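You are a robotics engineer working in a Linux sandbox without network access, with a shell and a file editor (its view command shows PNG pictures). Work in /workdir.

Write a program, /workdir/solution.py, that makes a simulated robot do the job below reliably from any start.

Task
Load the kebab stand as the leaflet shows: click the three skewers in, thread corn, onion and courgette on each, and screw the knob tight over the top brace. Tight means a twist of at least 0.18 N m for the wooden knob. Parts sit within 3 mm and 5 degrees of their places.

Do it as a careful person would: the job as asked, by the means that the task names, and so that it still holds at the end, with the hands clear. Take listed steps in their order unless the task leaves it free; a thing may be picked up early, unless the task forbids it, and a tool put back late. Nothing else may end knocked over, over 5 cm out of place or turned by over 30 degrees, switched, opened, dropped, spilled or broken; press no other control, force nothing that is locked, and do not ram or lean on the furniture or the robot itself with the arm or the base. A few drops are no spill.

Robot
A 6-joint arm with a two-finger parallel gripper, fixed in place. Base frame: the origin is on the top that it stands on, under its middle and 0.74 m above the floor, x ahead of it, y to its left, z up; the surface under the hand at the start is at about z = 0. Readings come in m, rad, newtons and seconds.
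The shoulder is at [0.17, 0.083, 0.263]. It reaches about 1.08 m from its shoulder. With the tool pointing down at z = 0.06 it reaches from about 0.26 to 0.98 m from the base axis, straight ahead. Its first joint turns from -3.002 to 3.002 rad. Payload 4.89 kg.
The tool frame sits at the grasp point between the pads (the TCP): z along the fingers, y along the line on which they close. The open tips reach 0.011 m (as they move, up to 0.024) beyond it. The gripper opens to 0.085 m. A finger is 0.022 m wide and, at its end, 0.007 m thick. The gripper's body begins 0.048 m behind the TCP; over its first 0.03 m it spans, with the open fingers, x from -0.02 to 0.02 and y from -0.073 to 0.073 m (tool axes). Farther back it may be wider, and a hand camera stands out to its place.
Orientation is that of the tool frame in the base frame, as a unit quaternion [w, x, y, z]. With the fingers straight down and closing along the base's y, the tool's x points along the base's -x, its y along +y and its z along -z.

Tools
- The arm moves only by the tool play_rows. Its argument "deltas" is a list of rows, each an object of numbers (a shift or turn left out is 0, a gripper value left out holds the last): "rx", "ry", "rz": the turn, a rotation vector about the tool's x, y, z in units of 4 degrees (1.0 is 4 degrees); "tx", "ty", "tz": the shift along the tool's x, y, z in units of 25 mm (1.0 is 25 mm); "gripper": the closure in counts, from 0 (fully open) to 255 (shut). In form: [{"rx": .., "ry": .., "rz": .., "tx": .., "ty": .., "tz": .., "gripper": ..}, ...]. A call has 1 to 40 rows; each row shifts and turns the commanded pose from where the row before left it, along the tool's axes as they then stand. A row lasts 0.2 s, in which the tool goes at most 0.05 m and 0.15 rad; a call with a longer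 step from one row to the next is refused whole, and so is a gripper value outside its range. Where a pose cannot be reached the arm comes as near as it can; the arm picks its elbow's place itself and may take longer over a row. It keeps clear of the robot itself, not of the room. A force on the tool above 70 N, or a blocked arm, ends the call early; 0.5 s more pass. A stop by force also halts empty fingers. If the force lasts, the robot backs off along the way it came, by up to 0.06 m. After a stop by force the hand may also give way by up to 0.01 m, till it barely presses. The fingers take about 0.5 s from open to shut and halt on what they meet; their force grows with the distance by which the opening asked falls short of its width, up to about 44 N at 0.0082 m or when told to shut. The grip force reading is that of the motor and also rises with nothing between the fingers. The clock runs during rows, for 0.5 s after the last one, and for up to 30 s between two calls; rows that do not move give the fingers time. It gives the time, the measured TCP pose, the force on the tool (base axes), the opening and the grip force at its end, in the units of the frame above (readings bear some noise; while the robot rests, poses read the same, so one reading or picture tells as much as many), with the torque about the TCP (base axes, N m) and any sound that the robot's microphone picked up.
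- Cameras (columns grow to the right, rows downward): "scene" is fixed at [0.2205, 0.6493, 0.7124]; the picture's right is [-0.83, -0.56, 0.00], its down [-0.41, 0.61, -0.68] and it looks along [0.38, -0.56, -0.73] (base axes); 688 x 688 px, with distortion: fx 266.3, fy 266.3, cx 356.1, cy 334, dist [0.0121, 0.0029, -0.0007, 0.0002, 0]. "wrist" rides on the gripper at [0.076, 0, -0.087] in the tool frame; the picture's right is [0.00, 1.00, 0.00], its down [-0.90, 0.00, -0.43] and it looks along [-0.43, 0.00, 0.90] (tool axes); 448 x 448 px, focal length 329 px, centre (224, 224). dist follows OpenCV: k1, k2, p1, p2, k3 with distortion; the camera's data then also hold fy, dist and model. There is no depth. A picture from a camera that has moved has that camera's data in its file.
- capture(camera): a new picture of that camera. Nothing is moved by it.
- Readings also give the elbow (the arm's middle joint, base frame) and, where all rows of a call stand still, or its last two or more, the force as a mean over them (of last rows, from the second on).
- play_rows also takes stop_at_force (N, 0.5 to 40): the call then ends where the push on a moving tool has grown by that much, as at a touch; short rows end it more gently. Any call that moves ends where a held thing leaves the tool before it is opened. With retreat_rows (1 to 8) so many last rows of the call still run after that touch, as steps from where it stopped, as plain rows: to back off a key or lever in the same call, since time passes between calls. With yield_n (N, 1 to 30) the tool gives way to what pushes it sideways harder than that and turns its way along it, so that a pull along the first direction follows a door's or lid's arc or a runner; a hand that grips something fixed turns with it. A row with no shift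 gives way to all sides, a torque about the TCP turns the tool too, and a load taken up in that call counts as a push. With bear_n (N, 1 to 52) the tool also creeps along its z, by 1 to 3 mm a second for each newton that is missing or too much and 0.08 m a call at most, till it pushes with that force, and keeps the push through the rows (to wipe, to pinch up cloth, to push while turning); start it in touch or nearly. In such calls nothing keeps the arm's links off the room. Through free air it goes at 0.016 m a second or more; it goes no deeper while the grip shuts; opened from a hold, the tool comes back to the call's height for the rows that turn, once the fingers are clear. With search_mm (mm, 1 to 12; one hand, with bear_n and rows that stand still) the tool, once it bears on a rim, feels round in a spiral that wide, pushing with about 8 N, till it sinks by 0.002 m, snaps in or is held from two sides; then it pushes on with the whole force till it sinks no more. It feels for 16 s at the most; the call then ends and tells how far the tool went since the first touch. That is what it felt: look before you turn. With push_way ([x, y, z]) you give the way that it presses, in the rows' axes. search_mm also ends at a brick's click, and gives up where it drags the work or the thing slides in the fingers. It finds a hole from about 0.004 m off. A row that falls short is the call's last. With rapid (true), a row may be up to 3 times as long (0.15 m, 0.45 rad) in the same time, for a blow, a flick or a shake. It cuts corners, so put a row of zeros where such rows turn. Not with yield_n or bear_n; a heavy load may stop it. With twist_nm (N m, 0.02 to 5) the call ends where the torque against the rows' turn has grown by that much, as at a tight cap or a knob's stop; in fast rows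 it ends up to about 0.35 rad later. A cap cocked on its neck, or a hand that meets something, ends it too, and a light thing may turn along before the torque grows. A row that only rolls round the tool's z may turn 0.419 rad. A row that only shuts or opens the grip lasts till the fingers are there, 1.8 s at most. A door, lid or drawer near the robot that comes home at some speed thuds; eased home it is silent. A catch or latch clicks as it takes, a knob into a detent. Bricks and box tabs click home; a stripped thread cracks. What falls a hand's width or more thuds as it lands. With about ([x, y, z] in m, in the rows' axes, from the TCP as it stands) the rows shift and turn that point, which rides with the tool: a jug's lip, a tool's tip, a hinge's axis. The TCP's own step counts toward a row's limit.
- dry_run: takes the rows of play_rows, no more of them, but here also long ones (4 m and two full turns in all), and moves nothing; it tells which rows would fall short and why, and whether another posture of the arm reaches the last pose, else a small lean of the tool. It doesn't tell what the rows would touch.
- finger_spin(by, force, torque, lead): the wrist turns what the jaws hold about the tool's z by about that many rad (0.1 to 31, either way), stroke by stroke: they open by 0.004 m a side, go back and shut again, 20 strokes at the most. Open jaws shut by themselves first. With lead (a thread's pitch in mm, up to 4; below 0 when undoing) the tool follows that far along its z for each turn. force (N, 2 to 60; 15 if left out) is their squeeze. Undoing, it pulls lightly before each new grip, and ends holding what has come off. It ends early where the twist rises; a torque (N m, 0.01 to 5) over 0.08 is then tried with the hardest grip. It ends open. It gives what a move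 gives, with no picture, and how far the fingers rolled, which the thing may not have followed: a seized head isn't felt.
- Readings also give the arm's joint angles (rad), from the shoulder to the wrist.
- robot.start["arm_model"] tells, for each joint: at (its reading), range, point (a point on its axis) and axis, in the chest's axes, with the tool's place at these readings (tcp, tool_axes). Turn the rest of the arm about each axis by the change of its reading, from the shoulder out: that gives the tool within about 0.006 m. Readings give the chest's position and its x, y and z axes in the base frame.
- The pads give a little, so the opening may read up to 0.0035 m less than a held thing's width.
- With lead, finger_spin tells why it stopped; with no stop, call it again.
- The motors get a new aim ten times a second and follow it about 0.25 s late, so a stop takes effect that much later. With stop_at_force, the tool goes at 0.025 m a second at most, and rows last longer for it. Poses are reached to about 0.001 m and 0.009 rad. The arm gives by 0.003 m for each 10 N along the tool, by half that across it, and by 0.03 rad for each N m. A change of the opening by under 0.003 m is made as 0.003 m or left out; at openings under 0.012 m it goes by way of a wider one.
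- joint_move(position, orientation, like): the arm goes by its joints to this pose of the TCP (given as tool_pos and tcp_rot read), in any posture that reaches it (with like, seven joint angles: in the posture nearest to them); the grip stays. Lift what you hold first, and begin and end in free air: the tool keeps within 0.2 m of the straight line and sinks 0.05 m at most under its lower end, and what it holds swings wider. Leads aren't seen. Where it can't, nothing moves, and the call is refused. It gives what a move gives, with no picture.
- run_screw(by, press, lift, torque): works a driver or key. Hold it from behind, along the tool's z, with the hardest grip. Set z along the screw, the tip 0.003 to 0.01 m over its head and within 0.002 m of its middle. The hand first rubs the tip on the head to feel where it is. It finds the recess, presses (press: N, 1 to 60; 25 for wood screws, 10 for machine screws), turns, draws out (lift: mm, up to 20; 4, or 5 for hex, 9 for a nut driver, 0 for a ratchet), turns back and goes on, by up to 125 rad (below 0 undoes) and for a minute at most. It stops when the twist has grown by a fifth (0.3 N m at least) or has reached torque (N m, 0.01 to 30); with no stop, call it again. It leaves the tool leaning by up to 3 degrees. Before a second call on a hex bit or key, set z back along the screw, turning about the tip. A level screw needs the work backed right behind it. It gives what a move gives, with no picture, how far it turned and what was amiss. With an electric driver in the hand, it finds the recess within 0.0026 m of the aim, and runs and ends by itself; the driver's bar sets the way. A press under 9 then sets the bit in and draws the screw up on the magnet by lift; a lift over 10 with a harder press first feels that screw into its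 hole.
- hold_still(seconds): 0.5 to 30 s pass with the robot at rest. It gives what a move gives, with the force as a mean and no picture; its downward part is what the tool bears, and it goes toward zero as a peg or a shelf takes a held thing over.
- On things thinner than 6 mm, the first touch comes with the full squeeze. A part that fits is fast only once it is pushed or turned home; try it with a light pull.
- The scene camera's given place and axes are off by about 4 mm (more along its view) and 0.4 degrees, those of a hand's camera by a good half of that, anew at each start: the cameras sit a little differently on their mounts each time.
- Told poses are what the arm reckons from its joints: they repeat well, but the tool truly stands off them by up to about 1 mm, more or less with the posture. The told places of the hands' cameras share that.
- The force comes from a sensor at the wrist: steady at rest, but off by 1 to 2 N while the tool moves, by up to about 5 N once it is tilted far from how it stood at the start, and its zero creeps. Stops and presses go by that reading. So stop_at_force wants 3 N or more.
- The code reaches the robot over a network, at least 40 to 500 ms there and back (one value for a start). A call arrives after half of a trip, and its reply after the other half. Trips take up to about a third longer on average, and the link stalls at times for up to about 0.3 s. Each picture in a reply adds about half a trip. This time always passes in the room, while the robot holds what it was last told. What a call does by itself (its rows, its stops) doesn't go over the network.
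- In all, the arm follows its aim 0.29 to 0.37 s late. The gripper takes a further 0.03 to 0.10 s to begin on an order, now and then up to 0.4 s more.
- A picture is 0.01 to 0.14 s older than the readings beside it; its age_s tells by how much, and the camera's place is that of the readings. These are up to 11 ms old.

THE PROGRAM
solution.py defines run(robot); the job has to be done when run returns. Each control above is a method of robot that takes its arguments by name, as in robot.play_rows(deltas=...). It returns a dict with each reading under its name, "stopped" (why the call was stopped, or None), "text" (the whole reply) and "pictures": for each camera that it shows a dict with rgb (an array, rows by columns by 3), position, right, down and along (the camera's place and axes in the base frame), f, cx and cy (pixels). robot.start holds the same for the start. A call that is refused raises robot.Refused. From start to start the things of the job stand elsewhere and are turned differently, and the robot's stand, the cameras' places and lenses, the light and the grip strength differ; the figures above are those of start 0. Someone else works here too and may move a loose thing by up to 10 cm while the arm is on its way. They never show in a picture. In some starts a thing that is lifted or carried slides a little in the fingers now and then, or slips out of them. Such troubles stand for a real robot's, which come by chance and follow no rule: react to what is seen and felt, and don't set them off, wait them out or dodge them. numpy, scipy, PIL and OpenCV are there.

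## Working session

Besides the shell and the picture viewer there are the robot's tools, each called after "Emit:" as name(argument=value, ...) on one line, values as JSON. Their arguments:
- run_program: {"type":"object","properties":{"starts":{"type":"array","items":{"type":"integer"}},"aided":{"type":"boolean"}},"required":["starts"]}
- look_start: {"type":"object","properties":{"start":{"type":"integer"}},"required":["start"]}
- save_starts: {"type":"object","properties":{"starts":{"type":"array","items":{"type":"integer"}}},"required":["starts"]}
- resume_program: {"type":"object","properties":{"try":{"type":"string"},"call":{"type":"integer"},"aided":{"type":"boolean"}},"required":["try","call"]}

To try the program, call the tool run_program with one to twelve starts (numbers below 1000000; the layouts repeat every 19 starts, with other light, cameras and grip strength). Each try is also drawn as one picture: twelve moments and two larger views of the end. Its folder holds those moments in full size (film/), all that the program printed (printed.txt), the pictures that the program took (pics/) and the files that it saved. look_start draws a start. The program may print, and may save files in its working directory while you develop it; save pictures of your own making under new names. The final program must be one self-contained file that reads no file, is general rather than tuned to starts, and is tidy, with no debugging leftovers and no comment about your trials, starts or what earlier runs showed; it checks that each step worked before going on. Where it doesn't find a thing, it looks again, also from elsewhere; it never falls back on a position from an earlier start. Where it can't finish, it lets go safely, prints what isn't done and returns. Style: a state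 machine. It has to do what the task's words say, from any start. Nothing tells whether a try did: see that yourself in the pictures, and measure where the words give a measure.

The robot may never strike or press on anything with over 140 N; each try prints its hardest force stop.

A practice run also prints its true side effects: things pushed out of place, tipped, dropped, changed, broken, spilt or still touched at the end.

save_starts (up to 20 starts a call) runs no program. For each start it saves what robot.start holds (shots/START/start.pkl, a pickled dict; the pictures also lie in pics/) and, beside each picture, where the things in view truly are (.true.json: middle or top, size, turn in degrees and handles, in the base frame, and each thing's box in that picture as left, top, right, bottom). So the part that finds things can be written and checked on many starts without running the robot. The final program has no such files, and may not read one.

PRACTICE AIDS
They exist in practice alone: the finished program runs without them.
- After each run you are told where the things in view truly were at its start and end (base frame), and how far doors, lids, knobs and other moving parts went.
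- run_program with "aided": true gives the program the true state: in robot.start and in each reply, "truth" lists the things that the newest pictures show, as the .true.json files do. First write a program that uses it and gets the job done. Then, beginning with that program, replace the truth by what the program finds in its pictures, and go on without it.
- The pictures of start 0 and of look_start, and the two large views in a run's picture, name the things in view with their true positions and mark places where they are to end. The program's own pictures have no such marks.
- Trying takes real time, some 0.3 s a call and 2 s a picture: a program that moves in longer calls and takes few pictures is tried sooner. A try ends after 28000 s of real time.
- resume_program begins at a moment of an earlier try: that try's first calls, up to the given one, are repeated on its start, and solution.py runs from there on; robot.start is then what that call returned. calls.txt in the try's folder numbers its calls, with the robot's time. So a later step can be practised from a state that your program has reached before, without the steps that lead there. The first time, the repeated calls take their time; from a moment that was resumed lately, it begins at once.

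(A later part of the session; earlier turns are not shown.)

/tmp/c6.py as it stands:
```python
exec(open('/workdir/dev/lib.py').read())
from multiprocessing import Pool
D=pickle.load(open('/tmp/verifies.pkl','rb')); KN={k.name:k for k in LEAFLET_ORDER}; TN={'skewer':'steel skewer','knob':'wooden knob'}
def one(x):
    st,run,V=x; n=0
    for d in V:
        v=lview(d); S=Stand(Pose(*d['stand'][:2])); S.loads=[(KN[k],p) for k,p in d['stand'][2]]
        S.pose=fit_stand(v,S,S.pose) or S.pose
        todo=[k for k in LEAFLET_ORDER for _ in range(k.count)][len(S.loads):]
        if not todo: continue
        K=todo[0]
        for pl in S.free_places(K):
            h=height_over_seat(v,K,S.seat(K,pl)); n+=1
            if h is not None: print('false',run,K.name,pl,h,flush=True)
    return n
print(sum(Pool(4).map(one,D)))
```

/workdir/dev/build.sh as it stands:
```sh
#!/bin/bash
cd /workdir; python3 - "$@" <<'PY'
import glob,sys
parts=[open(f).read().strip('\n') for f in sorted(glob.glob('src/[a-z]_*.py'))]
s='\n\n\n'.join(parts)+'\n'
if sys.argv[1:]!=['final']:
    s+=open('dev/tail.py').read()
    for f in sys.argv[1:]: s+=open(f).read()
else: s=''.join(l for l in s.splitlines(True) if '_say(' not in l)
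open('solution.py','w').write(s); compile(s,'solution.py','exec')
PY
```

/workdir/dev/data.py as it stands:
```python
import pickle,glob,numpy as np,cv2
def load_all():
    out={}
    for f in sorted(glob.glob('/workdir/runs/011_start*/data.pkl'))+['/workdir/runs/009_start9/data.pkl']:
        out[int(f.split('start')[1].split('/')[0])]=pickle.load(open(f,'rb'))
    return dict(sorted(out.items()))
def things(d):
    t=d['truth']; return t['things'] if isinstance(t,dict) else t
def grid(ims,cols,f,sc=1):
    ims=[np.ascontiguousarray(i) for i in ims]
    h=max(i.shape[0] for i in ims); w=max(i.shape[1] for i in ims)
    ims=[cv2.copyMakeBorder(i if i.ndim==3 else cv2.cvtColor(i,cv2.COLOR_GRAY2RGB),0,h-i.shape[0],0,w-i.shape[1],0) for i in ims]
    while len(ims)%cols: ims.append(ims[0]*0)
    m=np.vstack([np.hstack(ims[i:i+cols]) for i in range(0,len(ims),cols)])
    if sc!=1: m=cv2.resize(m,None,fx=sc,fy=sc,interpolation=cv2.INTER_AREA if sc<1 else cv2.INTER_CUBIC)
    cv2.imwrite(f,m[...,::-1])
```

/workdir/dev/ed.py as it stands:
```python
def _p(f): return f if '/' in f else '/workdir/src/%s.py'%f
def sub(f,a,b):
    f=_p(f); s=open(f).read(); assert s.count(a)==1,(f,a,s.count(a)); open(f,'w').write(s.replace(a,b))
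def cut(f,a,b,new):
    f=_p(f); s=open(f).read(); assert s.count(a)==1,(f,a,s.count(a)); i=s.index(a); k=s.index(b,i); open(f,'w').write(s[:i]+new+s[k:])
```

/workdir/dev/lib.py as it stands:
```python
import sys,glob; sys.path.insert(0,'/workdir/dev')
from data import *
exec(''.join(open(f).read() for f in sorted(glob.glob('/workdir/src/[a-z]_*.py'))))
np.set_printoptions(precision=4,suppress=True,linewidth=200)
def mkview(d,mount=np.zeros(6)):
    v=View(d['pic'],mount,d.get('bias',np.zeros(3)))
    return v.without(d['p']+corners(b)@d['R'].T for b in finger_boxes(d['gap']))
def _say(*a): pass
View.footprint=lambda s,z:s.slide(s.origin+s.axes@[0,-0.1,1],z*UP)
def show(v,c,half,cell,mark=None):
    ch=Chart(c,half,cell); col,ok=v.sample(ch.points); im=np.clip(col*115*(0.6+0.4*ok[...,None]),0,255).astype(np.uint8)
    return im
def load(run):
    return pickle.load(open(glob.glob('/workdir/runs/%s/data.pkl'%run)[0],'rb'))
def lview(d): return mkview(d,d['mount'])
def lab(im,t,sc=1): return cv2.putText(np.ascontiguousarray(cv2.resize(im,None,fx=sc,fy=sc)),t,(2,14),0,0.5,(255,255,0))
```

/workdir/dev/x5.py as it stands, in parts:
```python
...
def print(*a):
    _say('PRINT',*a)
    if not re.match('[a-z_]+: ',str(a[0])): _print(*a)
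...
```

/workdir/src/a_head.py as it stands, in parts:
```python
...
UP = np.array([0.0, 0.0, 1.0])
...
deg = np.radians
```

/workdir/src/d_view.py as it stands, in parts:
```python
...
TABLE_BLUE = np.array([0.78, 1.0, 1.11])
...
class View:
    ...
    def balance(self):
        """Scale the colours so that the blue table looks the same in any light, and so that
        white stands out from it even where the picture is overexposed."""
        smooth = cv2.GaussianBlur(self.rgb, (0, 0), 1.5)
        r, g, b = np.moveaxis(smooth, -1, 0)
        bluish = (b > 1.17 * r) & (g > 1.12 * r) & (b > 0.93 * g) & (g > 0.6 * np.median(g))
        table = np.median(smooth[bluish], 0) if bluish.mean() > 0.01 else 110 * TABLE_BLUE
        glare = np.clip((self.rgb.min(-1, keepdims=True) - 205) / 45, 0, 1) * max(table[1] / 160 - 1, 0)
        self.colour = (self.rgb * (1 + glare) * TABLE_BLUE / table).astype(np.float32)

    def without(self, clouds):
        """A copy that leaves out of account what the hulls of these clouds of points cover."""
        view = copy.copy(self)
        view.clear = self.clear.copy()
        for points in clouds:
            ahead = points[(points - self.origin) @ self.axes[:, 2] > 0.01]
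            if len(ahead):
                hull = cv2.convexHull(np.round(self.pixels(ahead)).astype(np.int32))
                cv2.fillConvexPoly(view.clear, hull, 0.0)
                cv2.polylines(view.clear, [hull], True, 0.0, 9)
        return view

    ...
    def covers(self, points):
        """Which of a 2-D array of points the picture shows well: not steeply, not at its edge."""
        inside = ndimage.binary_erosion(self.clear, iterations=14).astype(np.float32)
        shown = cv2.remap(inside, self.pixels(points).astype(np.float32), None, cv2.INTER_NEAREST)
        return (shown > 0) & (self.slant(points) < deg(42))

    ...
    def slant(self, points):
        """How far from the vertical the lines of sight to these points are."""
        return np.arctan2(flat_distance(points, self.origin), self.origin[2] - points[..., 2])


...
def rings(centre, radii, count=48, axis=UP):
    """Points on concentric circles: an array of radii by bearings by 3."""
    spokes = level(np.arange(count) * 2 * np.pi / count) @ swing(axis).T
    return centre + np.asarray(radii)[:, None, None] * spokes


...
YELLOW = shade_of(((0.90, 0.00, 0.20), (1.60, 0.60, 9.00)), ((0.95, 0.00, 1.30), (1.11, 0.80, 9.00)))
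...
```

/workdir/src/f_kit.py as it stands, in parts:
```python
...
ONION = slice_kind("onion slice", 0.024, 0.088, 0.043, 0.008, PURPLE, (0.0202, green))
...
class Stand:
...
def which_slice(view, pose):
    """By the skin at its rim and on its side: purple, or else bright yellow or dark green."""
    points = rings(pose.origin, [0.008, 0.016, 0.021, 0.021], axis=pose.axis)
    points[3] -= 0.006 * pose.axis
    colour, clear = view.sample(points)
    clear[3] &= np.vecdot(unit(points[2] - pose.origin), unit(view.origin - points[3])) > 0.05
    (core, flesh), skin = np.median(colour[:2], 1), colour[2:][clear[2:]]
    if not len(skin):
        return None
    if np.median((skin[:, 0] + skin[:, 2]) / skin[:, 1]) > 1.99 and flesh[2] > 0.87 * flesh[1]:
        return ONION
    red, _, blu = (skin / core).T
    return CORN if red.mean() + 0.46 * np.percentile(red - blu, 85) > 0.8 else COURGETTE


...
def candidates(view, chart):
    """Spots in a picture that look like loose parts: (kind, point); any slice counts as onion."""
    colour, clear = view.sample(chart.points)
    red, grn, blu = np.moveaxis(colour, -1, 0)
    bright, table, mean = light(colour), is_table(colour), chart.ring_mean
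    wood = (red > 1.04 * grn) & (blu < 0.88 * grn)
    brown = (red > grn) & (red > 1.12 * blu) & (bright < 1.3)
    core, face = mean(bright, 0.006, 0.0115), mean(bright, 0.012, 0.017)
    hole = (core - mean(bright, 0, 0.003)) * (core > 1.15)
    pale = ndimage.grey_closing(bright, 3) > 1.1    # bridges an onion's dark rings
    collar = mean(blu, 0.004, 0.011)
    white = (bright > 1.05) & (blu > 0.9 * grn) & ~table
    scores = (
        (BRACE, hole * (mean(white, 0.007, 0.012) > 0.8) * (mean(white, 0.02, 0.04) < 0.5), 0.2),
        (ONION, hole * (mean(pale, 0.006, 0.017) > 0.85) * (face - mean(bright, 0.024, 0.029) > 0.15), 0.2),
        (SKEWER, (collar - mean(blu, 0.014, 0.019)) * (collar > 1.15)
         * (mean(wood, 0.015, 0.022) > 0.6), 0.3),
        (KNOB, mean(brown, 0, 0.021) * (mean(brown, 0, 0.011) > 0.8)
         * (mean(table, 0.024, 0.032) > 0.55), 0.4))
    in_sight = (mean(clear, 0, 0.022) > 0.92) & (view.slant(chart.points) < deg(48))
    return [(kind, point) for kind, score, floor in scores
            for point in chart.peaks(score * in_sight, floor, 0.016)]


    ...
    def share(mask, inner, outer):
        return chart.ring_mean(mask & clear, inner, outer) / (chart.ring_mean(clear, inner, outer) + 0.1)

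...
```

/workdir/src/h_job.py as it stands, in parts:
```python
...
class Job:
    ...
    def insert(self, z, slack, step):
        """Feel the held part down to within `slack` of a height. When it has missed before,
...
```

View /workdir/dev/v.png

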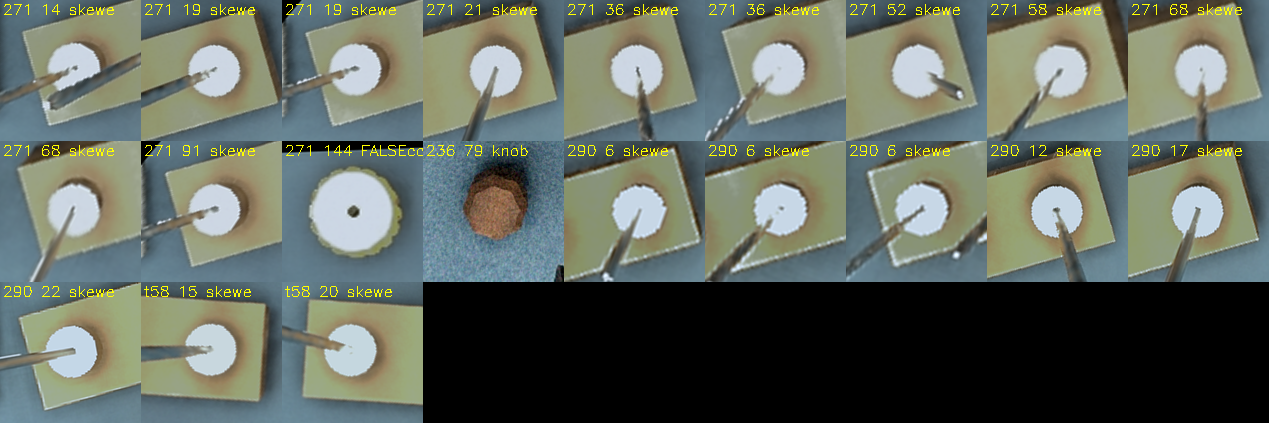

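```bash
cd /workdir && cat > /tmp/e.py <<'EOF'
import sys; sys.path.insert(0,'dev')
from ed import *
cut('f_kit','    if not len(skin):','    red, _, blu = (skin','''    purple = np.median((skin[:, 0] + skin[:, 2]) / skin[:, 1]) if len(skin) else np.nan
    if not purple < 1.86:
        return ONION if purple > 2 and flesh[2] > 0.87 * flesh[1] else None
''')
sub('f_kit','wood = (red > 1.04 * grn) & (blu < 0.88 * grn)','wood = (red > 0.88 * grn) & (blu < 0.88 * grn)')
EOF
python3 /tmp/e.py; export OMP_NUM_THREADS=1 OPENBLAS_NUM_THREADS=1; python3 dev/det.py; python3 /tmp/c6.py; python3 /tmp/c5.py | grep -v "^[ \[(]"; python3 - <<'EOF'
exec(open('/workdir/dev/lib.py').read())
S=pickle.load(open('/tmp/det.pkl','rb'))
for n in S:
    o=[]
    for d in S[n]:
        v=lview(d)
        for t in d['truth']:
            p=np.array(t['centre'])+0.011*UP
            if t['name']=='wooden knob' and p[2]<0.04 and v.covers(rings(p,[0.025],8)).all() and v.slant(p)<deg(30):
                o.append(np.nan_to_num(v.share(YELLOW, rings(p, np.linspace(0.004, 0.022, 10)))).mean())
    print(n,np.round(o,3))
print(pickle.load(open('/tmp/miss.pkl','rb')))
EOF
```

```text
271 skewe 20/20 (1.4) corn  23/24 (1.5) onion 23/23 (0.8) courg 31/31 (1.5) top b 10/10 (0.0) knob 10/10 (1.6) false 1
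250 skewe 30/30 (0.6) corn  30/30 (0.4) onion 33/33 (0.4) courg 45/45 (0.8) top b 4/4 (0.0) knob 22/22 (0.6) false 0
dark skewe 14/14 (0.8) corn  13/13 (2.6) onion 15/15 (1.1) courg 14/14 (0.8) top b 3/3 (0.0) knob 2/3 (0.8) false 0
norm skewe 40/40 (0.8) corn  42/42 (1.0) onion 45/45 (1.3) courg 52/52 (1.0) top b 11/11 (0.0) knob 14/14 (0.8) false 0
synt skewe 29/29 (0.8) corn  25/27 (1.2) onion 30/30 (1.3) courg 34/34 (1.0) top b 10/10 (0.0) knob 11/11 (0.8) false 0
773
nofit 023_start3
nofit 023_start0
271 [0. 0. 0. 0. 0. 0.]
250 [0. 0. 0. 0. 0. 0. 0. 0. 0. 0. 0. 0. 0. 0. 0. 0. 0. 0.]
dark [0.011 0.008 0.034]
norm [0. 0. 0. 0. 0. 0. 0. 0. 0. 0. 0. 0. 0.]
synt [0. 0. 0. 0. 0. 0. 0. 0. 0. 0. 0.]
{'271': [('044_start271', 62, 'corn wheel', array([ 0.453, -0.026,  0.03 ])), ('044_start271', 144, 'FALSE courgette slice', array([ 0.6483, -0.0205,  0.031 ]))], '250': [], 'dark': [('044_start236', 79, 'knob', array([ 0.674 , -0.098 ,  0.0315]))], 'norm': [], 'synt': [('044_start295', 0, 'corn wheel', array([ 0.549, -0.059,  0.03 ])), ('044_start295', 0, 'corn wheel', array([ 0.428, -0.06 ,  0.03 ]))]}
```

```bash
cd /workdir && cat > /tmp/e.py <<'EOF'
import sys; sys.path.insert(0,'dev')
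from ed import *
cut('d_view','        glare = np.clip(','    def without','''        rgb = self.rgb if table[1] > 60 else cv2.GaussianBlur(self.rgb, (0, 0), 0.8)    # dark means grainy
        glare = np.clip((rgb.min(-1, keepdims=True) - 205) / 45, 0, 1) * max(table[1] / 160 - 1, 0)
        self.colour = (rgb * (1 + glare) * TABLE_BLUE / table).astype(np.float32)

''')
EOF
python3 /tmp/e.py; python3 dev/det.py dark; dev/build.sh && python3 dev/smoke.py; cat dev/sum.py | head -30
```

```text
dark skewe 14/14 (0.7) corn  13/13 (2.6) onion 15/15 (1.1) courg 14/14 (0.8) top b 3/3 (0.0) knob 3/3 (0.8) false 0
smoke ok
import sys,glob,re,numpy as np
for run in [r for a in sys.argv[1:] for r in sorted(glob.glob('/workdir/runs/'+a))]:
    L=open(run+'/log.txt').read().splitlines(); out=[]; st=''
    for ln in L:
        if re.match('[A-Z_]+ cpu',ln): st=ln.split()[0]
        m=re.search(r'#(\d+) pic (\d+) HELD (.*) d=(\[.*\]) dtilt=(\S+)',ln)
        if m and st=='CARRY':
            d=np.array(eval(m[4])); 
            if abs(d[2])>2 or abs(float(m[5]))>2 or ('brace' not in m[3] and np.hypot(*d[:2])>2): out.append('held@%s %s %s %s'%(m[2],m[3][:7],m[4],m[5]))
        if re.match('slid|twists|rise None',ln) or 'SETBACK' in ln or 'thud' in ln or 'left' in ln or 'leaves' in ln: out.append(ln.strip()[:150])
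    print(run.split('/')[-1],'dry',sum('dry:' in l for l in L),'pics',sum(' pic ' in l for l in L),'|',' | '.join(out))
```

Emit:
run_program(starts=[271,282,272,261,206,304,303,258,214,316], aided=true)

```text
start 271: the program ran to its end; ended at 789 s after 453 calls; force stops 0; side effects: none; picture: runs/045_start271/film.png
truly, at the start (base frame, m): kebab stand middle [0.728, -0.295, 0.078], turned -179.0 degrees; corn wheel middle [0.649, -0.021, 0.015], turned -123.0 degrees; corn wheel middle [0.453, -0.026, 0.015], turned 158.0 degrees; corn wheel middle [0.338, -0.398, 0.015], turned 105.0 degrees; onion slice middle [0.513, -0.377, 0.02], turned 163.0 degrees; onion slice middle [0.601, -0.221, 0.02], turned -93.0 degrees; onion slice middle [0.59, -0.406, 0.017], turned 1.0 degrees; courgette slice middle [0.719, -0.098, 0.014], turned -3.0 degrees; courgette slice middle [0.434, -0.302, 0.022], turned 21.0 degrees; courgette slice middle [0.442, -0.525, 0.014], turned 12.0 degrees; top brace middle [0.834, -0.104, 0.009], turned 70.0 degrees; steel skewer middle [0.865, -0.301, 0.078], turned -164.0 degrees; steel skewer middle [0.881, -0.354, 0.078], turned -164.0 degrees; steel skewer middle [0.896, -0.407, 0.078], turned -164.0 degrees; wooden knob middle [0.977, -0.357, 0.016], turned 92.0 degrees; vegetable board middle [0.503, -0.28, 0.004], turned -180.0 degrees
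truly, at the end (base frame, m): kebab stand middle [0.728, -0.294, 0.078], turned -179.0 degrees; corn wheel middle [0.774, -0.319, 0.049], turned 46.0 degrees; corn wheel middle [0.726, -0.241, 0.049], turned 68.0 degrees; corn wheel middle [0.682, -0.321, 0.049], turned -177.0 degrees; onion slice middle [0.726, -0.241, 0.076], turned 115.0 degrees; onion slice middle [0.774, -0.319, 0.076], turned 90.0 degrees; onion slice middle [0.683, -0.321, 0.076], turned 128.0 degrees; courgette slice middle [0.727, -0.241, 0.102], turned -88.0 degrees; courgette slice middle [0.774, -0.319, 0.102], turned -137.0 degrees; courgette slice middle [0.683, -0.322, 0.102], turned 72.0 degrees; top brace middle [0.739, -0.301, 0.138], turned 60.0 degrees; steel skewer middle [0.726, -0.241, 0.08], turned 129.0 degrees; steel skewer middle [0.774, -0.32, 0.08], turned 27.0 degrees; steel skewer middle [0.682, -0.321, 0.08], turned -51.0 degrees; wooden knob middle [0.728, -0.294, 0.163], turned 152.0 degrees; leaflet middle [0.719, -0.563, 0.133], turned -179.0 degrees
The stand is loaded; the knob was tightened to 0.34 N m.
loads 14

start 282: the program ran to its end; ended at 800 s after 450 calls; force stops 0; side effects: none; picture: runs/045_start282/film.png
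truly, at the start (base frame, m): kebab stand middle [0.626, -0.283, 0.078], turned 180.0 degrees; corn wheel middle [0.602, -0.416, 0.015], turned -78.0 degrees; corn wheel middle [0.404, -0.258, 0.023], turned 179.0 degrees; corn wheel middle [0.409, -0.33, 0.023], turned 166.0 degrees; onion slice middle [0.329, -0.172, 0.018], turned 61.0 degrees; onion slice middle [0.562, -0.148, 0.012], turned -3.0 degrees; onion slice middle [0.342, -0.399, 0.02], turned 95.0 degrees; courgette slice middle [0.419, -0.196, 0.022], turned 0.0 degrees; courgette slice middle [0.5, -0.396, 0.022], turned -93.0 degrees; courgette slice middle [0.261, -0.364, 0.014], turned 178.0 degrees; top brace middle [0.851, -0.176, 0.009], turned -107.0 degrees; steel skewer middle [0.775, -0.317, 0.078], turned -149.0 degrees; steel skewer middle [0.803, -0.364, 0.078], turned -149.0 degrees; steel skewer middle [0.831, -0.411, 0.078], turned -149.0 degrees; wooden knob middle [0.752, -0.157, 0.016], turned -18.0 degrees; vegetable board middle [0.405, -0.294, 0.004], turned 179.0 degrees
truly, at the end (base frame, m): kebab stand middle [0.625, -0.282, 0.078], turned 180.0 degrees; corn wheel middle [0.579, -0.308, 0.049], turned 68.0 degrees; corn wheel middle [0.625, -0.228, 0.049], turned 166.0 degrees; corn wheel middle [0.671, -0.308, 0.049], turned 16.0 degrees; onion slice middle [0.671, -0.308, 0.076], turned -109.0 degrees; onion slice middle [0.625, -0.229, 0.076], turned -72.0 degrees; onion slice middle [0.579, -0.308, 0.076], turned 173.0 degrees; courgette slice middle [0.625, -0.228, 0.102], turned -59.0 degrees; courgette slice middle [0.578, -0.308, 0.102], turned -11.0 degrees; courgette slice middle [0.671, -0.308, 0.102], turned 39.0 degrees; top brace middle [0.625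, -0.268, 0.138], turned 178.0 degrees; steel skewer middle [0.625, -0.229, 0.08], turned 138.0 degrees; steel skewer middle [0.671, -0.308, 0.08], turned 41.0 degrees; steel skewer middle [0.579, -0.308, 0.08], turned -89.0 degrees; wooden knob middle [0.625, -0.282, 0.163], turned 79.0 degrees; leaflet middle [0.605, -0.564, 0.133], turned -180.0 degrees
The stand is loaded; the knob was tightened to 0.38 N m.
loads 14

start 272: the program ran to its end; ended at 975 s after 489 calls; force stops 0; side effects: none; picture: runs/045_start272/film.png
truly, at the start (base frame, m): kebab stand middle [0.325, 0.684, 0.078], turned -87.0 degrees; corn wheel middle [0.221, 0.509, 0.023], turned -113.0 degrees; corn wheel middle [0.106, 0.581, 0.015], turned 145.0 degrees; corn wheel middle [0.366, 0.468, 0.023], turned -170.0 degrees; onion slice middle [0.05, 0.402, 0.012], turned -134.0 degrees; onion slice middle [0.384, 0.267, 0.012], turned 112.0 degrees; onion slice middle [0.179, 0.714, 0.012], turned -60.0 degrees; courgette slice middle [0.018, 0.489, 0.014], turned 16.0 degrees; courgette slice middle [0.395, 0.385, 0.022], turned -94.0 degrees; courgette slice middle [0.313, 0.394, 0.022], turned -166.0 degrees; top brace middle [0.05, 0.832, 0.009], turned -26.0 degrees; steel skewer middle [0.287, 0.836, 0.078], turned -93.0 degrees; steel skewer middle [0.342, 0.833, 0.078], turned -93.0 degrees; steel skewer middle [0.397, 0.831, 0.078], turned -93.0 degrees; wooden knob middle [0.312, 0.954, 0.016], turned 92.0 degrees; vegetable board middle [0.29, 0.468, 0.004], turned -90.0 degrees
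truly, at the end (base frame, m): kebab stand middle [0.327, 0.679, 0.078], turned -87.0 degrees; corn wheel middle [0.356, 0.635, 0.049], turned -64.0 degrees; corn wheel middle [0.275, 0.677, 0.049], turned 59.0 degrees; corn wheel middle [0.352, 0.727, 0.049], turned 25.0 degrees; onion slice middle [0.352, 0.726, 0.076], turned 31.0 degrees; onion slice middle [0.355, 0.635, 0.076], turned -175.0 degrees; onion slice middle [0.275, 0.676, 0.076], turned -172.0 degrees; courgette slice middle [0.275, 0.676, 0.102], turned -69.0 degrees; courgette slice middle [0.356, 0.635, 0.102], turned -31.0 degrees; courgette slice middle [0.352, 0.726, 0.102], turned 28.0 degrees; top brace middle [0.314, 0.679, 0.138], turned -89.0 degrees; steel skewer middle [0.352, 0.726, 0.08], turned 87.0 degrees; steel skewer middle [0.356, 0.635, 0.08], turned -21.0 degrees; steel skewer middle [0.274, 0.677, 0.08], turned -160.0 degrees; wooden knob middle [0.327, 0.679, 0.163], turned -171.0 degrees; leaflet middle [0.548, 0.611, 0.133], turned -87.0 degrees
seat_brace: the top brace did not go into its place
seat_brace: the top brace did not go into its place
The stand is loaded; the knob was tightened to 0.43 N m.
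loads 14

start 261: the program ran to its end; ended at 713 s after 445 calls; force stops 0; side effects: none; picture: runs/045_start261/film.png
truly, at the start (base frame, m): kebab stand middle [0.214, 0.589, 0.078], turned 89.0 degrees; corn wheel middle [0.424, 0.293, 0.015], turned -57.0 degrees; corn wheel middle [0.382, 0.648, 0.015], turned -106.0 degrees; corn wheel middle [0.412, 0.565, 0.015], turned 133.0 degrees; onion slice middle [0.273, 0.456, 0.02], turned -26.0 degrees; onion slice middle [0.226, 0.209, 0.012], turned 88.0 degrees; onion slice middle [0.369, 0.16, 0.012], turned 79.0 degrees; courgette slice middle [0.144, 0.362, 0.022], turned 120.0 degrees; courgette slice middle [0.284, 0.371, 0.022], turned 73.0 degrees; courgette slice middle [0.347, 0.453, 0.022], turned 114.0 degrees; top brace middle [0.109, 0.807, 0.009], turned -158.0 degrees; steel skewer middle [0.306, 0.762, 0.078], turned -106.0 degrees; steel skewer middle [0.358, 0.747, 0.078], turned -106.0 degrees; steel skewer middle [0.411, 0.732, 0.078], turned -106.0 degrees; wooden knob middle [0.299, 0.832, 0.016], turned 135.0 degrees
truly, at the end (base frame, m): kebab stand middle [0.214, 0.588, 0.078], turned 89.0 degrees; corn wheel middle [0.268, 0.586, 0.049], turned 78.0 degrees; corn wheel middle [0.186, 0.543, 0.049], turned -53.0 degrees; corn wheel middle [0.189, 0.634, 0.049], turned 46.0 degrees; onion slice middle [0.189, 0.635, 0.076], turned -134.0 degrees; onion slice middle [0.186, 0.542, 0.076], turned 60.0 degrees; onion slice middle [0.268, 0.587, 0.076], turned -133.0 degrees; courgette slice middle [0.189, 0.634, 0.102], turned -23.0 degrees; courgette slice middle [0.268, 0.586, 0.102], turned -170.0 degrees; courgette slice middle [0.186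, 0.542, 0.102], turned 112.0 degrees; top brace middle [0.208, 0.599, 0.138], turned -153.0 degrees; steel skewer middle [0.189, 0.634, 0.08], turned 124.0 degrees; steel skewer middle [0.267, 0.586, 0.08], turned 43.0 degrees; steel skewer middle [0.187, 0.542, 0.08], turned -53.0 degrees; wooden knob middle [0.214, 0.588, 0.163], turned -108.0 degrees; skewer block middle [0.359, 0.746, 0.012], turned -106.0 degrees
The stand is loaded; the knob was tightened to 0.37 N m.
loads 14

start 206: the program ran to its end; ended at 1261 s after 604 calls; force stops 0; side effects: none; picture: runs/045_start206/film.png
truly, at the start (base frame, m): kebab stand middle [0.626, -0.283, 0.078], turned 180.0 degrees; corn wheel middle [0.602, -0.416, 0.015], turned -78.0 degrees; corn wheel middle [0.404, -0.258, 0.023], turned 179.0 degrees; corn wheel middle [0.409, -0.33, 0.023], turned 166.0 degrees; onion slice middle [0.329, -0.172, 0.018], turned 61.0 degrees; onion slice middle [0.562, -0.148, 0.012], turned -3.0 degrees; onion slice middle [0.342, -0.399, 0.02], turned 95.0 degrees; courgette slice middle [0.419, -0.196, 0.022], turned 0.0 degrees; courgette slice middle [0.5, -0.396, 0.022], turned -93.0 degrees; courgette slice middle [0.261, -0.364, 0.014], turned 178.0 degrees; top brace middle [0.851, -0.176, 0.009], turned -107.0 degrees; steel skewer middle [0.775, -0.317, 0.078], turned -149.0 degrees; steel skewer middle [0.803, -0.364, 0.078], turned -149.0 degrees; steel skewer middle [0.831, -0.411, 0.078], turned -149.0 degrees; wooden knob middle [0.752, -0.157, 0.016], turned -18.0 degrees; vegetable board middle [0.405, -0.294, 0.004], turned 179.0 degrees
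truly, at the end (base frame, m): kebab stand middle [0.625, -0.282, 0.078], turned -180.0 degrees; corn wheel middle [0.579, -0.309, 0.049], turned 43.0 degrees; corn wheel middle [0.625, -0.229, 0.049], turned 162.0 degrees; corn wheel middle [0.672, -0.308, 0.049], turned 10.0 degrees; onion slice middle [0.672, -0.308, 0.076], turned -103.0 degrees; onion slice middle [0.624, -0.229, 0.076], turned -72.0 degrees; onion slice middle [0.579, -0.309, 0.076], turned 174.0 degrees; courgette slice middle [0.624, -0.228, 0.102], turned -58.0 degrees; courgette slice middle [0.579, -0.309, 0.102], turned -10.0 degrees; courgette slice middle [0.672, -0.308, 0.102], turned 39.0 degrees; top brace middle [0.625, -0.269, 0.138], turned 179.0 degrees; steel skewer middle [0.671, -0.308, 0.08], turned 30.0 degrees; steel skewer middle [0.625, -0.229, 0.08], turned 152.0 degrees; steel skewer middle [0.579, -0.309, 0.08], turned -89.0 degrees; wooden knob middle [0.625, -0.282, 0.163], turned -59.0 degrees; leaflet middle [0.605, -0.564, 0.133], turned -180.0 degrees
carry: the part has slipped out
grasp: the fingers met something on the way to the corn wheel
carry: the part has slipped out
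carry: the part has slipped out
The stand is loaded; the knob was tightened to 0.40 N m.
loads 14

start 304: the program ran to its end; ended at 758 s after 455 calls; force stops 0; side effects: none; picture: runs/045_start304/film.png
truly, at the start (base frame, m): kebab stand middle [0.763, -0.137, 0.078], turned 0.0 degrees; corn wheel middle [0.411, -0.257, 0.023], turned -6.0 degrees; corn wheel middle [0.499, -0.251, 0.023], turned 140.0 degrees; corn wheel middle [0.612, -0.043, 0.015], turned 173.0 degrees; onion slice middle [0.441, -0.074, 0.012], turned 137.0 degrees; onion slice middle [0.476, -0.4, 0.02], turned 154.0 degrees; onion slice middle [0.494, -0.323, 0.02], turned -97.0 degrees; courgette slice middle [0.713, -0.369, 0.014], turned 21.0 degrees; courgette slice middle [0.794, -0.277, 0.014], turned 70.0 degrees; courgette slice middle [0.397, -0.381, 0.022], turned 5.0 degrees; top brace middle [0.932, -0.201, 0.009], turned -174.0 degrees; steel skewer middle [0.875, -0.311, 0.078], turned -175.0 degrees; steel skewer middle [0.879, -0.366, 0.078], turned -175.0 degrees; steel skewer middle [0.884, -0.421, 0.078], turned -175.0 degrees; wooden knob middle [0.948, -0.331, 0.016], turned 147.0 degrees
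truly, at the end (base frame, m): kebab stand middle [0.763, -0.137, 0.078], turned 0.0 degrees; corn wheel middle [0.809, -0.111, 0.049], turned -110.0 degrees; corn wheel middle [0.763, -0.191, 0.049], turned -91.0 degrees; corn wheel middle [0.717, -0.11, 0.049], turned 149.0 degrees; onion slice middle [0.809, -0.11, 0.076], turned -7.0 degrees; onion slice middle [0.762, -0.191, 0.076], turned -78.0 degrees; onion slice middle [0.716, -0.11, 0.076], turned -88.0 degrees; courgette slice middle [0.762, -0.19, 0.102], turned 140.0 degrees; courgette slice middle [0.809, -0.111, 0.102], turned -60.0 degrees; courgette slice middle [0.717, -0.11, 0.102], turned 25.0 degrees; top brace middle [0.774, -0.131, 0.138], turned 119.0 degrees; steel skewer middle [0.717, -0.11, 0.08], turned 173.0 degrees; steel skewer middle [0.809, -0.11, 0.08], turned 75.0 degrees; steel skewer middle [0.763, -0.19, 0.08], turned 7.0 degrees; wooden knob middle [0.763, -0.137, 0.163], turned -81.0 degrees; skewer block middle [0.879, -0.366, 0.012], turned -175.0 degrees
The stand is loaded; the knob was tightened to 0.33 N m.
loads 14

start 303: the program ran to its end; ended at 792 s after 430 calls; force stops 0; side effects: none; picture: runs/045_start303/film.png
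truly, at the start (base frame, m): kebab stand middle [0.575, -0.28, 0.078], turned -180.0 degrees; corn wheel middle [0.594, -0.42, 0.015], turned 7.0 degrees; corn wheel middle [0.379, -0.036, 0.015], turned -52.0 degrees; corn wheel middle [0.184, -0.426, 0.015], turned -147.0 degrees; onion slice middle [0.447, -0.349, 0.02], turned 176.0 degrees; onion slice middle [0.388, -0.206, 0.02], turned -30.0 degrees; onion slice middle [0.64, -0.151, 0.012], turned -75.0 degrees; courgette slice middle [0.516, -0.088, 0.014], turned -177.0 degrees; courgette slice middle [0.282, -0.431, 0.014], turned 8.0 degrees; courgette slice middle [0.439, -0.116, 0.014], turned 16.0 degrees; top brace middle [0.817, -0.148, 0.009], turned 86.0 degrees; steel skewer middle [0.745, -0.261, 0.078], turned 176.0 degrees; steel skewer middle [0.741, -0.316, 0.078], turned 176.0 degrees; steel skewer middle [0.738, -0.37, 0.078], turned 176.0 degrees; wooden knob middle [0.867, -0.347, 0.016], turned -175.0 degrees; leaflet middle [0.54, -0.558, 0.133], turned 179.0 degrees
truly, at the end (base frame, m): kebab stand middle [0.574, -0.28, 0.078], turned -180.0 degrees; corn wheel middle [0.529, -0.306, 0.049], turned 101.0 degrees; corn wheel middle [0.574, -0.226, 0.049], turned -126.0 degrees; corn wheel middle [0.621, -0.306, 0.049], turned 88.0 degrees; onion slice middle [0.528, -0.306, 0.076], turned -135.0 degrees; onion slice middle [0.62, -0.307, 0.076], turned 161.0 degrees; onion slice middle [0.574, -0.226, 0.076], turned -157.0 degrees; courgette slice middle [0.62, -0.305, 0.102], turned -7.0 degrees; courgette slice middle [0.574, -0.227, 0.102], turned -18.0 degrees; courgette slice middle [0.528, -0.306, 0.102], turned 66.0 degrees; top brace middle [0.586, -0.286, 0.138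], turned 59.0 degrees; steel skewer middle [0.528, -0.306, 0.08], turned -133.0 degrees; steel skewer middle [0.574, -0.227, 0.08], turned 136.0 degrees; steel skewer middle [0.62, -0.306, 0.08], turned 27.0 degrees; wooden knob middle [0.574, -0.28, 0.163], turned -63.0 degrees; leaflet middle [0.54, -0.558, 0.133], turned 179.0 degrees
The stand is loaded; the knob was tightened to 0.33 N m.
loads 14

start 258: the program ran to its end; ended at 1066 s after 516 calls; force stops 0; side effects: none; picture: runs/045_start258/film.png
truly, at the start (base frame, m): kebab stand middle [0.632, -0.294, 0.078], turned -179.0 degrees; corn wheel middle [0.614, -0.082, 0.015], turned 82.0 degrees; corn wheel middle [0.3, -0.275, 0.023], turned 15.0 degrees; corn wheel middle [0.292, -0.471, 0.015], turned 96.0 degrees; onion slice middle [0.276, -0.161, 0.019], turned 2.0 degrees; onion slice middle [0.508, -0.059, 0.012], turned 156.0 degrees; onion slice middle [0.616, -0.428, 0.012], turned -80.0 degrees; courgette slice middle [0.365, -0.376, 0.022], turned 11.0 degrees; courgette slice middle [0.269, -0.349, 0.022], turned -119.0 degrees; courgette slice middle [0.535, -0.156, 0.014], turned 75.0 degrees; top brace middle [0.894, -0.16, 0.009], turned -13.0 degrees; steel skewer middle [0.767, -0.301, 0.078], turned -176.0 degrees; steel skewer middle [0.771, -0.356, 0.078], turned -176.0 degrees; steel skewer middle [0.775, -0.411, 0.078], turned -176.0 degrees; wooden knob middle [0.709, -0.052, 0.016], turned -35.0 degrees; vegetable board middle [0.375, -0.282, 0.004], turned 175.0 degrees
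truly, at the end (base frame, m): kebab stand middle [0.632, -0.294, 0.078], turned -179.0 degrees; corn wheel middle [0.631, -0.241, 0.049], turned -2.0 degrees; corn wheel middle [0.678, -0.32, 0.049], turned -128.0 degrees; corn wheel middle [0.586, -0.322, 0.049], turned -175.0 degrees; onion slice middle [0.631, -0.242, 0.076], turned 60.0 degrees; onion slice middle [0.678, -0.321, 0.076], turned -33.0 degrees; onion slice middle [0.586, -0.322, 0.076], turned 51.0 degrees; courgette slice middle [0.631, -0.241, 0.102], turned -27.0 degrees; courgette slice middle [0.678, -0.321, 0.102], turned 95.0 degrees; courgette slice middle [0.586, -0.321, 0.102], turned 126.0 degrees; top brace middle [0.62, -0.301, 0.138], turned -60.0 degrees; steel skewer middle [0.631, -0.241, 0.08], turned 111.0 degrees; steel skewer middle [0.678, -0.32, 0.08], turned 25.0 degrees; steel skewer middle [0.586, -0.322, 0.08], turned -37.0 degrees; wooden knob middle [0.632, -0.294, 0.163], turned 58.0 degrees; leaflet middle [0.605, -0.564, 0.133], turned 180.0 degrees
grasp: the part has slipped out
carry: the part has slipped out
The stand is loaded; the knob was tightened to 0.36 N m.
loads 14

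start 214: the program ran to its end; ended at 866 s after 479 calls; force stops 0; side effects: none; picture: runs/045_start214/film.png
truly, at the start (base frame, m): kebab stand middle [0.728, -0.295, 0.078], turned -179.0 degrees; corn wheel middle [0.649, -0.021, 0.015], turned -123.0 degrees; corn wheel middle [0.453, -0.026, 0.015], turned 158.0 degrees; corn wheel middle [0.338, -0.398, 0.015], turned 105.0 degrees; onion slice middle [0.513, -0.377, 0.02], turned 163.0 degrees; onion slice middle [0.601, -0.221, 0.02], turned -93.0 degrees; onion slice middle [0.59, -0.406, 0.017], turned 1.0 degrees; courgette slice middle [0.719, -0.098, 0.014], turned -3.0 degrees; courgette slice middle [0.434, -0.302, 0.022], turned 21.0 degrees; courgette slice middle [0.442, -0.525, 0.014], turned 12.0 degrees; top brace middle [0.834, -0.104, 0.009], turned 70.0 degrees; steel skewer middle [0.865, -0.301, 0.078], turned -164.0 degrees; steel skewer middle [0.881, -0.354, 0.078], turned -164.0 degrees; steel skewer middle [0.896, -0.407, 0.078], turned -164.0 degrees; wooden knob middle [0.977, -0.357, 0.016], turned 92.0 degrees; chorizo sausage middle [0.268, -0.175, 0.02], turned -85.0 degrees
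truly, at the end (base frame, m): kebab stand middle [0.728, -0.294, 0.078], turned -179.0 degrees; corn wheel middle [0.774, -0.32, 0.049], turned 39.0 degrees; corn wheel middle [0.728, -0.241, 0.049], turned 64.0 degrees; corn wheel middle [0.683, -0.321, 0.049], turned -110.0 degrees; onion slice middle [0.775, -0.32, 0.076], turned 5.0 degrees; onion slice middle [0.727, -0.241, 0.076], turned -165.0 degrees; onion slice middle [0.682, -0.322, 0.076], turned 122.0 degrees; courgette slice middle [0.728, -0.24, 0.102], turned -84.0 degrees; courgette slice middle [0.775, -0.32, 0.102], turned -138.0 degrees; courgette slice middle [0.683, -0.321, 0.102], turned 71.0 degrees; top brace middle [0.74, -0.301, 0.138], turned 60.0 degrees; steel skewer middle [0.727, -0.241, 0.08], turned 131.0 degrees; steel skewer middle [0.775, -0.32, 0.08], turned 26.0 degrees; steel skewer middle [0.683, -0.321, 0.08], turned -64.0 degrees; wooden knob middle [0.728, -0.294, 0.163], turned -169.0 degrees; leaflet middle [0.719, -0.563, 0.133], turned -179.0 degrees
grasp: the fingers closed to 0.0383 m on the corn wheel
The stand is loaded; the knob was tightened to 0.38 N m.
loads 14

start 316: the program ran to its end; ended at 828 s after 514 calls; force stops 0; side effects: none; picture: runs/045_start316/film.png
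truly, at the start (base frame, m): kebab stand middle [0.625, -0.28, 0.078], turned -180.0 degrees; corn wheel middle [0.478, -0.204, 0.023], turned 180.0 degrees; corn wheel middle [0.281, -0.269, 0.02], turned -147.0 degrees; corn wheel middle [0.274, -0.191, 0.019], turned -128.0 degrees; onion slice middle [0.388, -0.185, 0.02], turned -90.0 degrees; onion slice middle [0.573, -0.09, 0.012], turned 91.0 degrees; onion slice middle [0.471, -0.103, 0.012], turned -134.0 degrees; courgette slice middle [0.409, -0.264, 0.022], turned -26.0 degrees; courgette slice middle [0.317, -0.458, 0.014], turned 57.0 degrees; courgette slice middle [0.213, -0.381, 0.014], turned -168.0 degrees; top brace middle [0.852, -0.18, 0.009], turned -125.0 degrees; steel skewer middle [0.766, -0.314, 0.078], turned -157.0 degrees; steel skewer middle [0.787, -0.365, 0.078], turned -157.0 degrees; steel skewer middle [0.809, -0.415, 0.078], turned -157.0 degrees; vegetable board middle [0.403, -0.28, 0.004], turned 180.0 degrees; pork sausage middle [0.168, -0.295, 0.02], turned -95.0 degrees
truly, at the end (base frame, m): kebab stand middle [0.623, -0.281, 0.078], turned -179.0 degrees; corn wheel middle [0.669, -0.306, 0.049], turned -167.0 degrees; corn wheel middle [0.623, -0.228, 0.049], turned 158.0 degrees; corn wheel middle [0.578, -0.308, 0.049], turned -77.0 degrees; onion slice middle [0.622, -0.228, 0.076], turned -150.0 degrees; onion slice middle [0.67, -0.307, 0.076], turned -96.0 degrees; onion slice middle [0.578, -0.308, 0.076], turned -92.0 degrees; courgette slice middle [0.622, -0.228, 0.102], turned -81.0 degrees; courgette slice middle [0.578, -0.308, 0.102], turned 157.0 degrees; courgette slice middle [0.669, -0.306, 0.102], turned 62.0 degrees; top brace middle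 [0.624, -0.268, 0.138], turned 180.0 degrees; steel skewer middle [0.578, -0.308, 0.08], turned -105.0 degrees; steel skewer middle [0.622, -0.228, 0.08], turned 141.0 degrees; steel skewer middle [0.67, -0.306, 0.08], turned 22.0 degrees; wooden knob middle [0.623, -0.281, 0.163], turned -105.0 degrees; leaflet middle [0.598, -0.568, 0.133], turned 179.0 degrees
carry: the part has slipped out
grasp: the fingers closed to 0.0348 m on the courgette slice
seat_brace: the top brace did not go into its place
The stand is loaded; the knob was tightened to 0.36 N m.
loads 14
```

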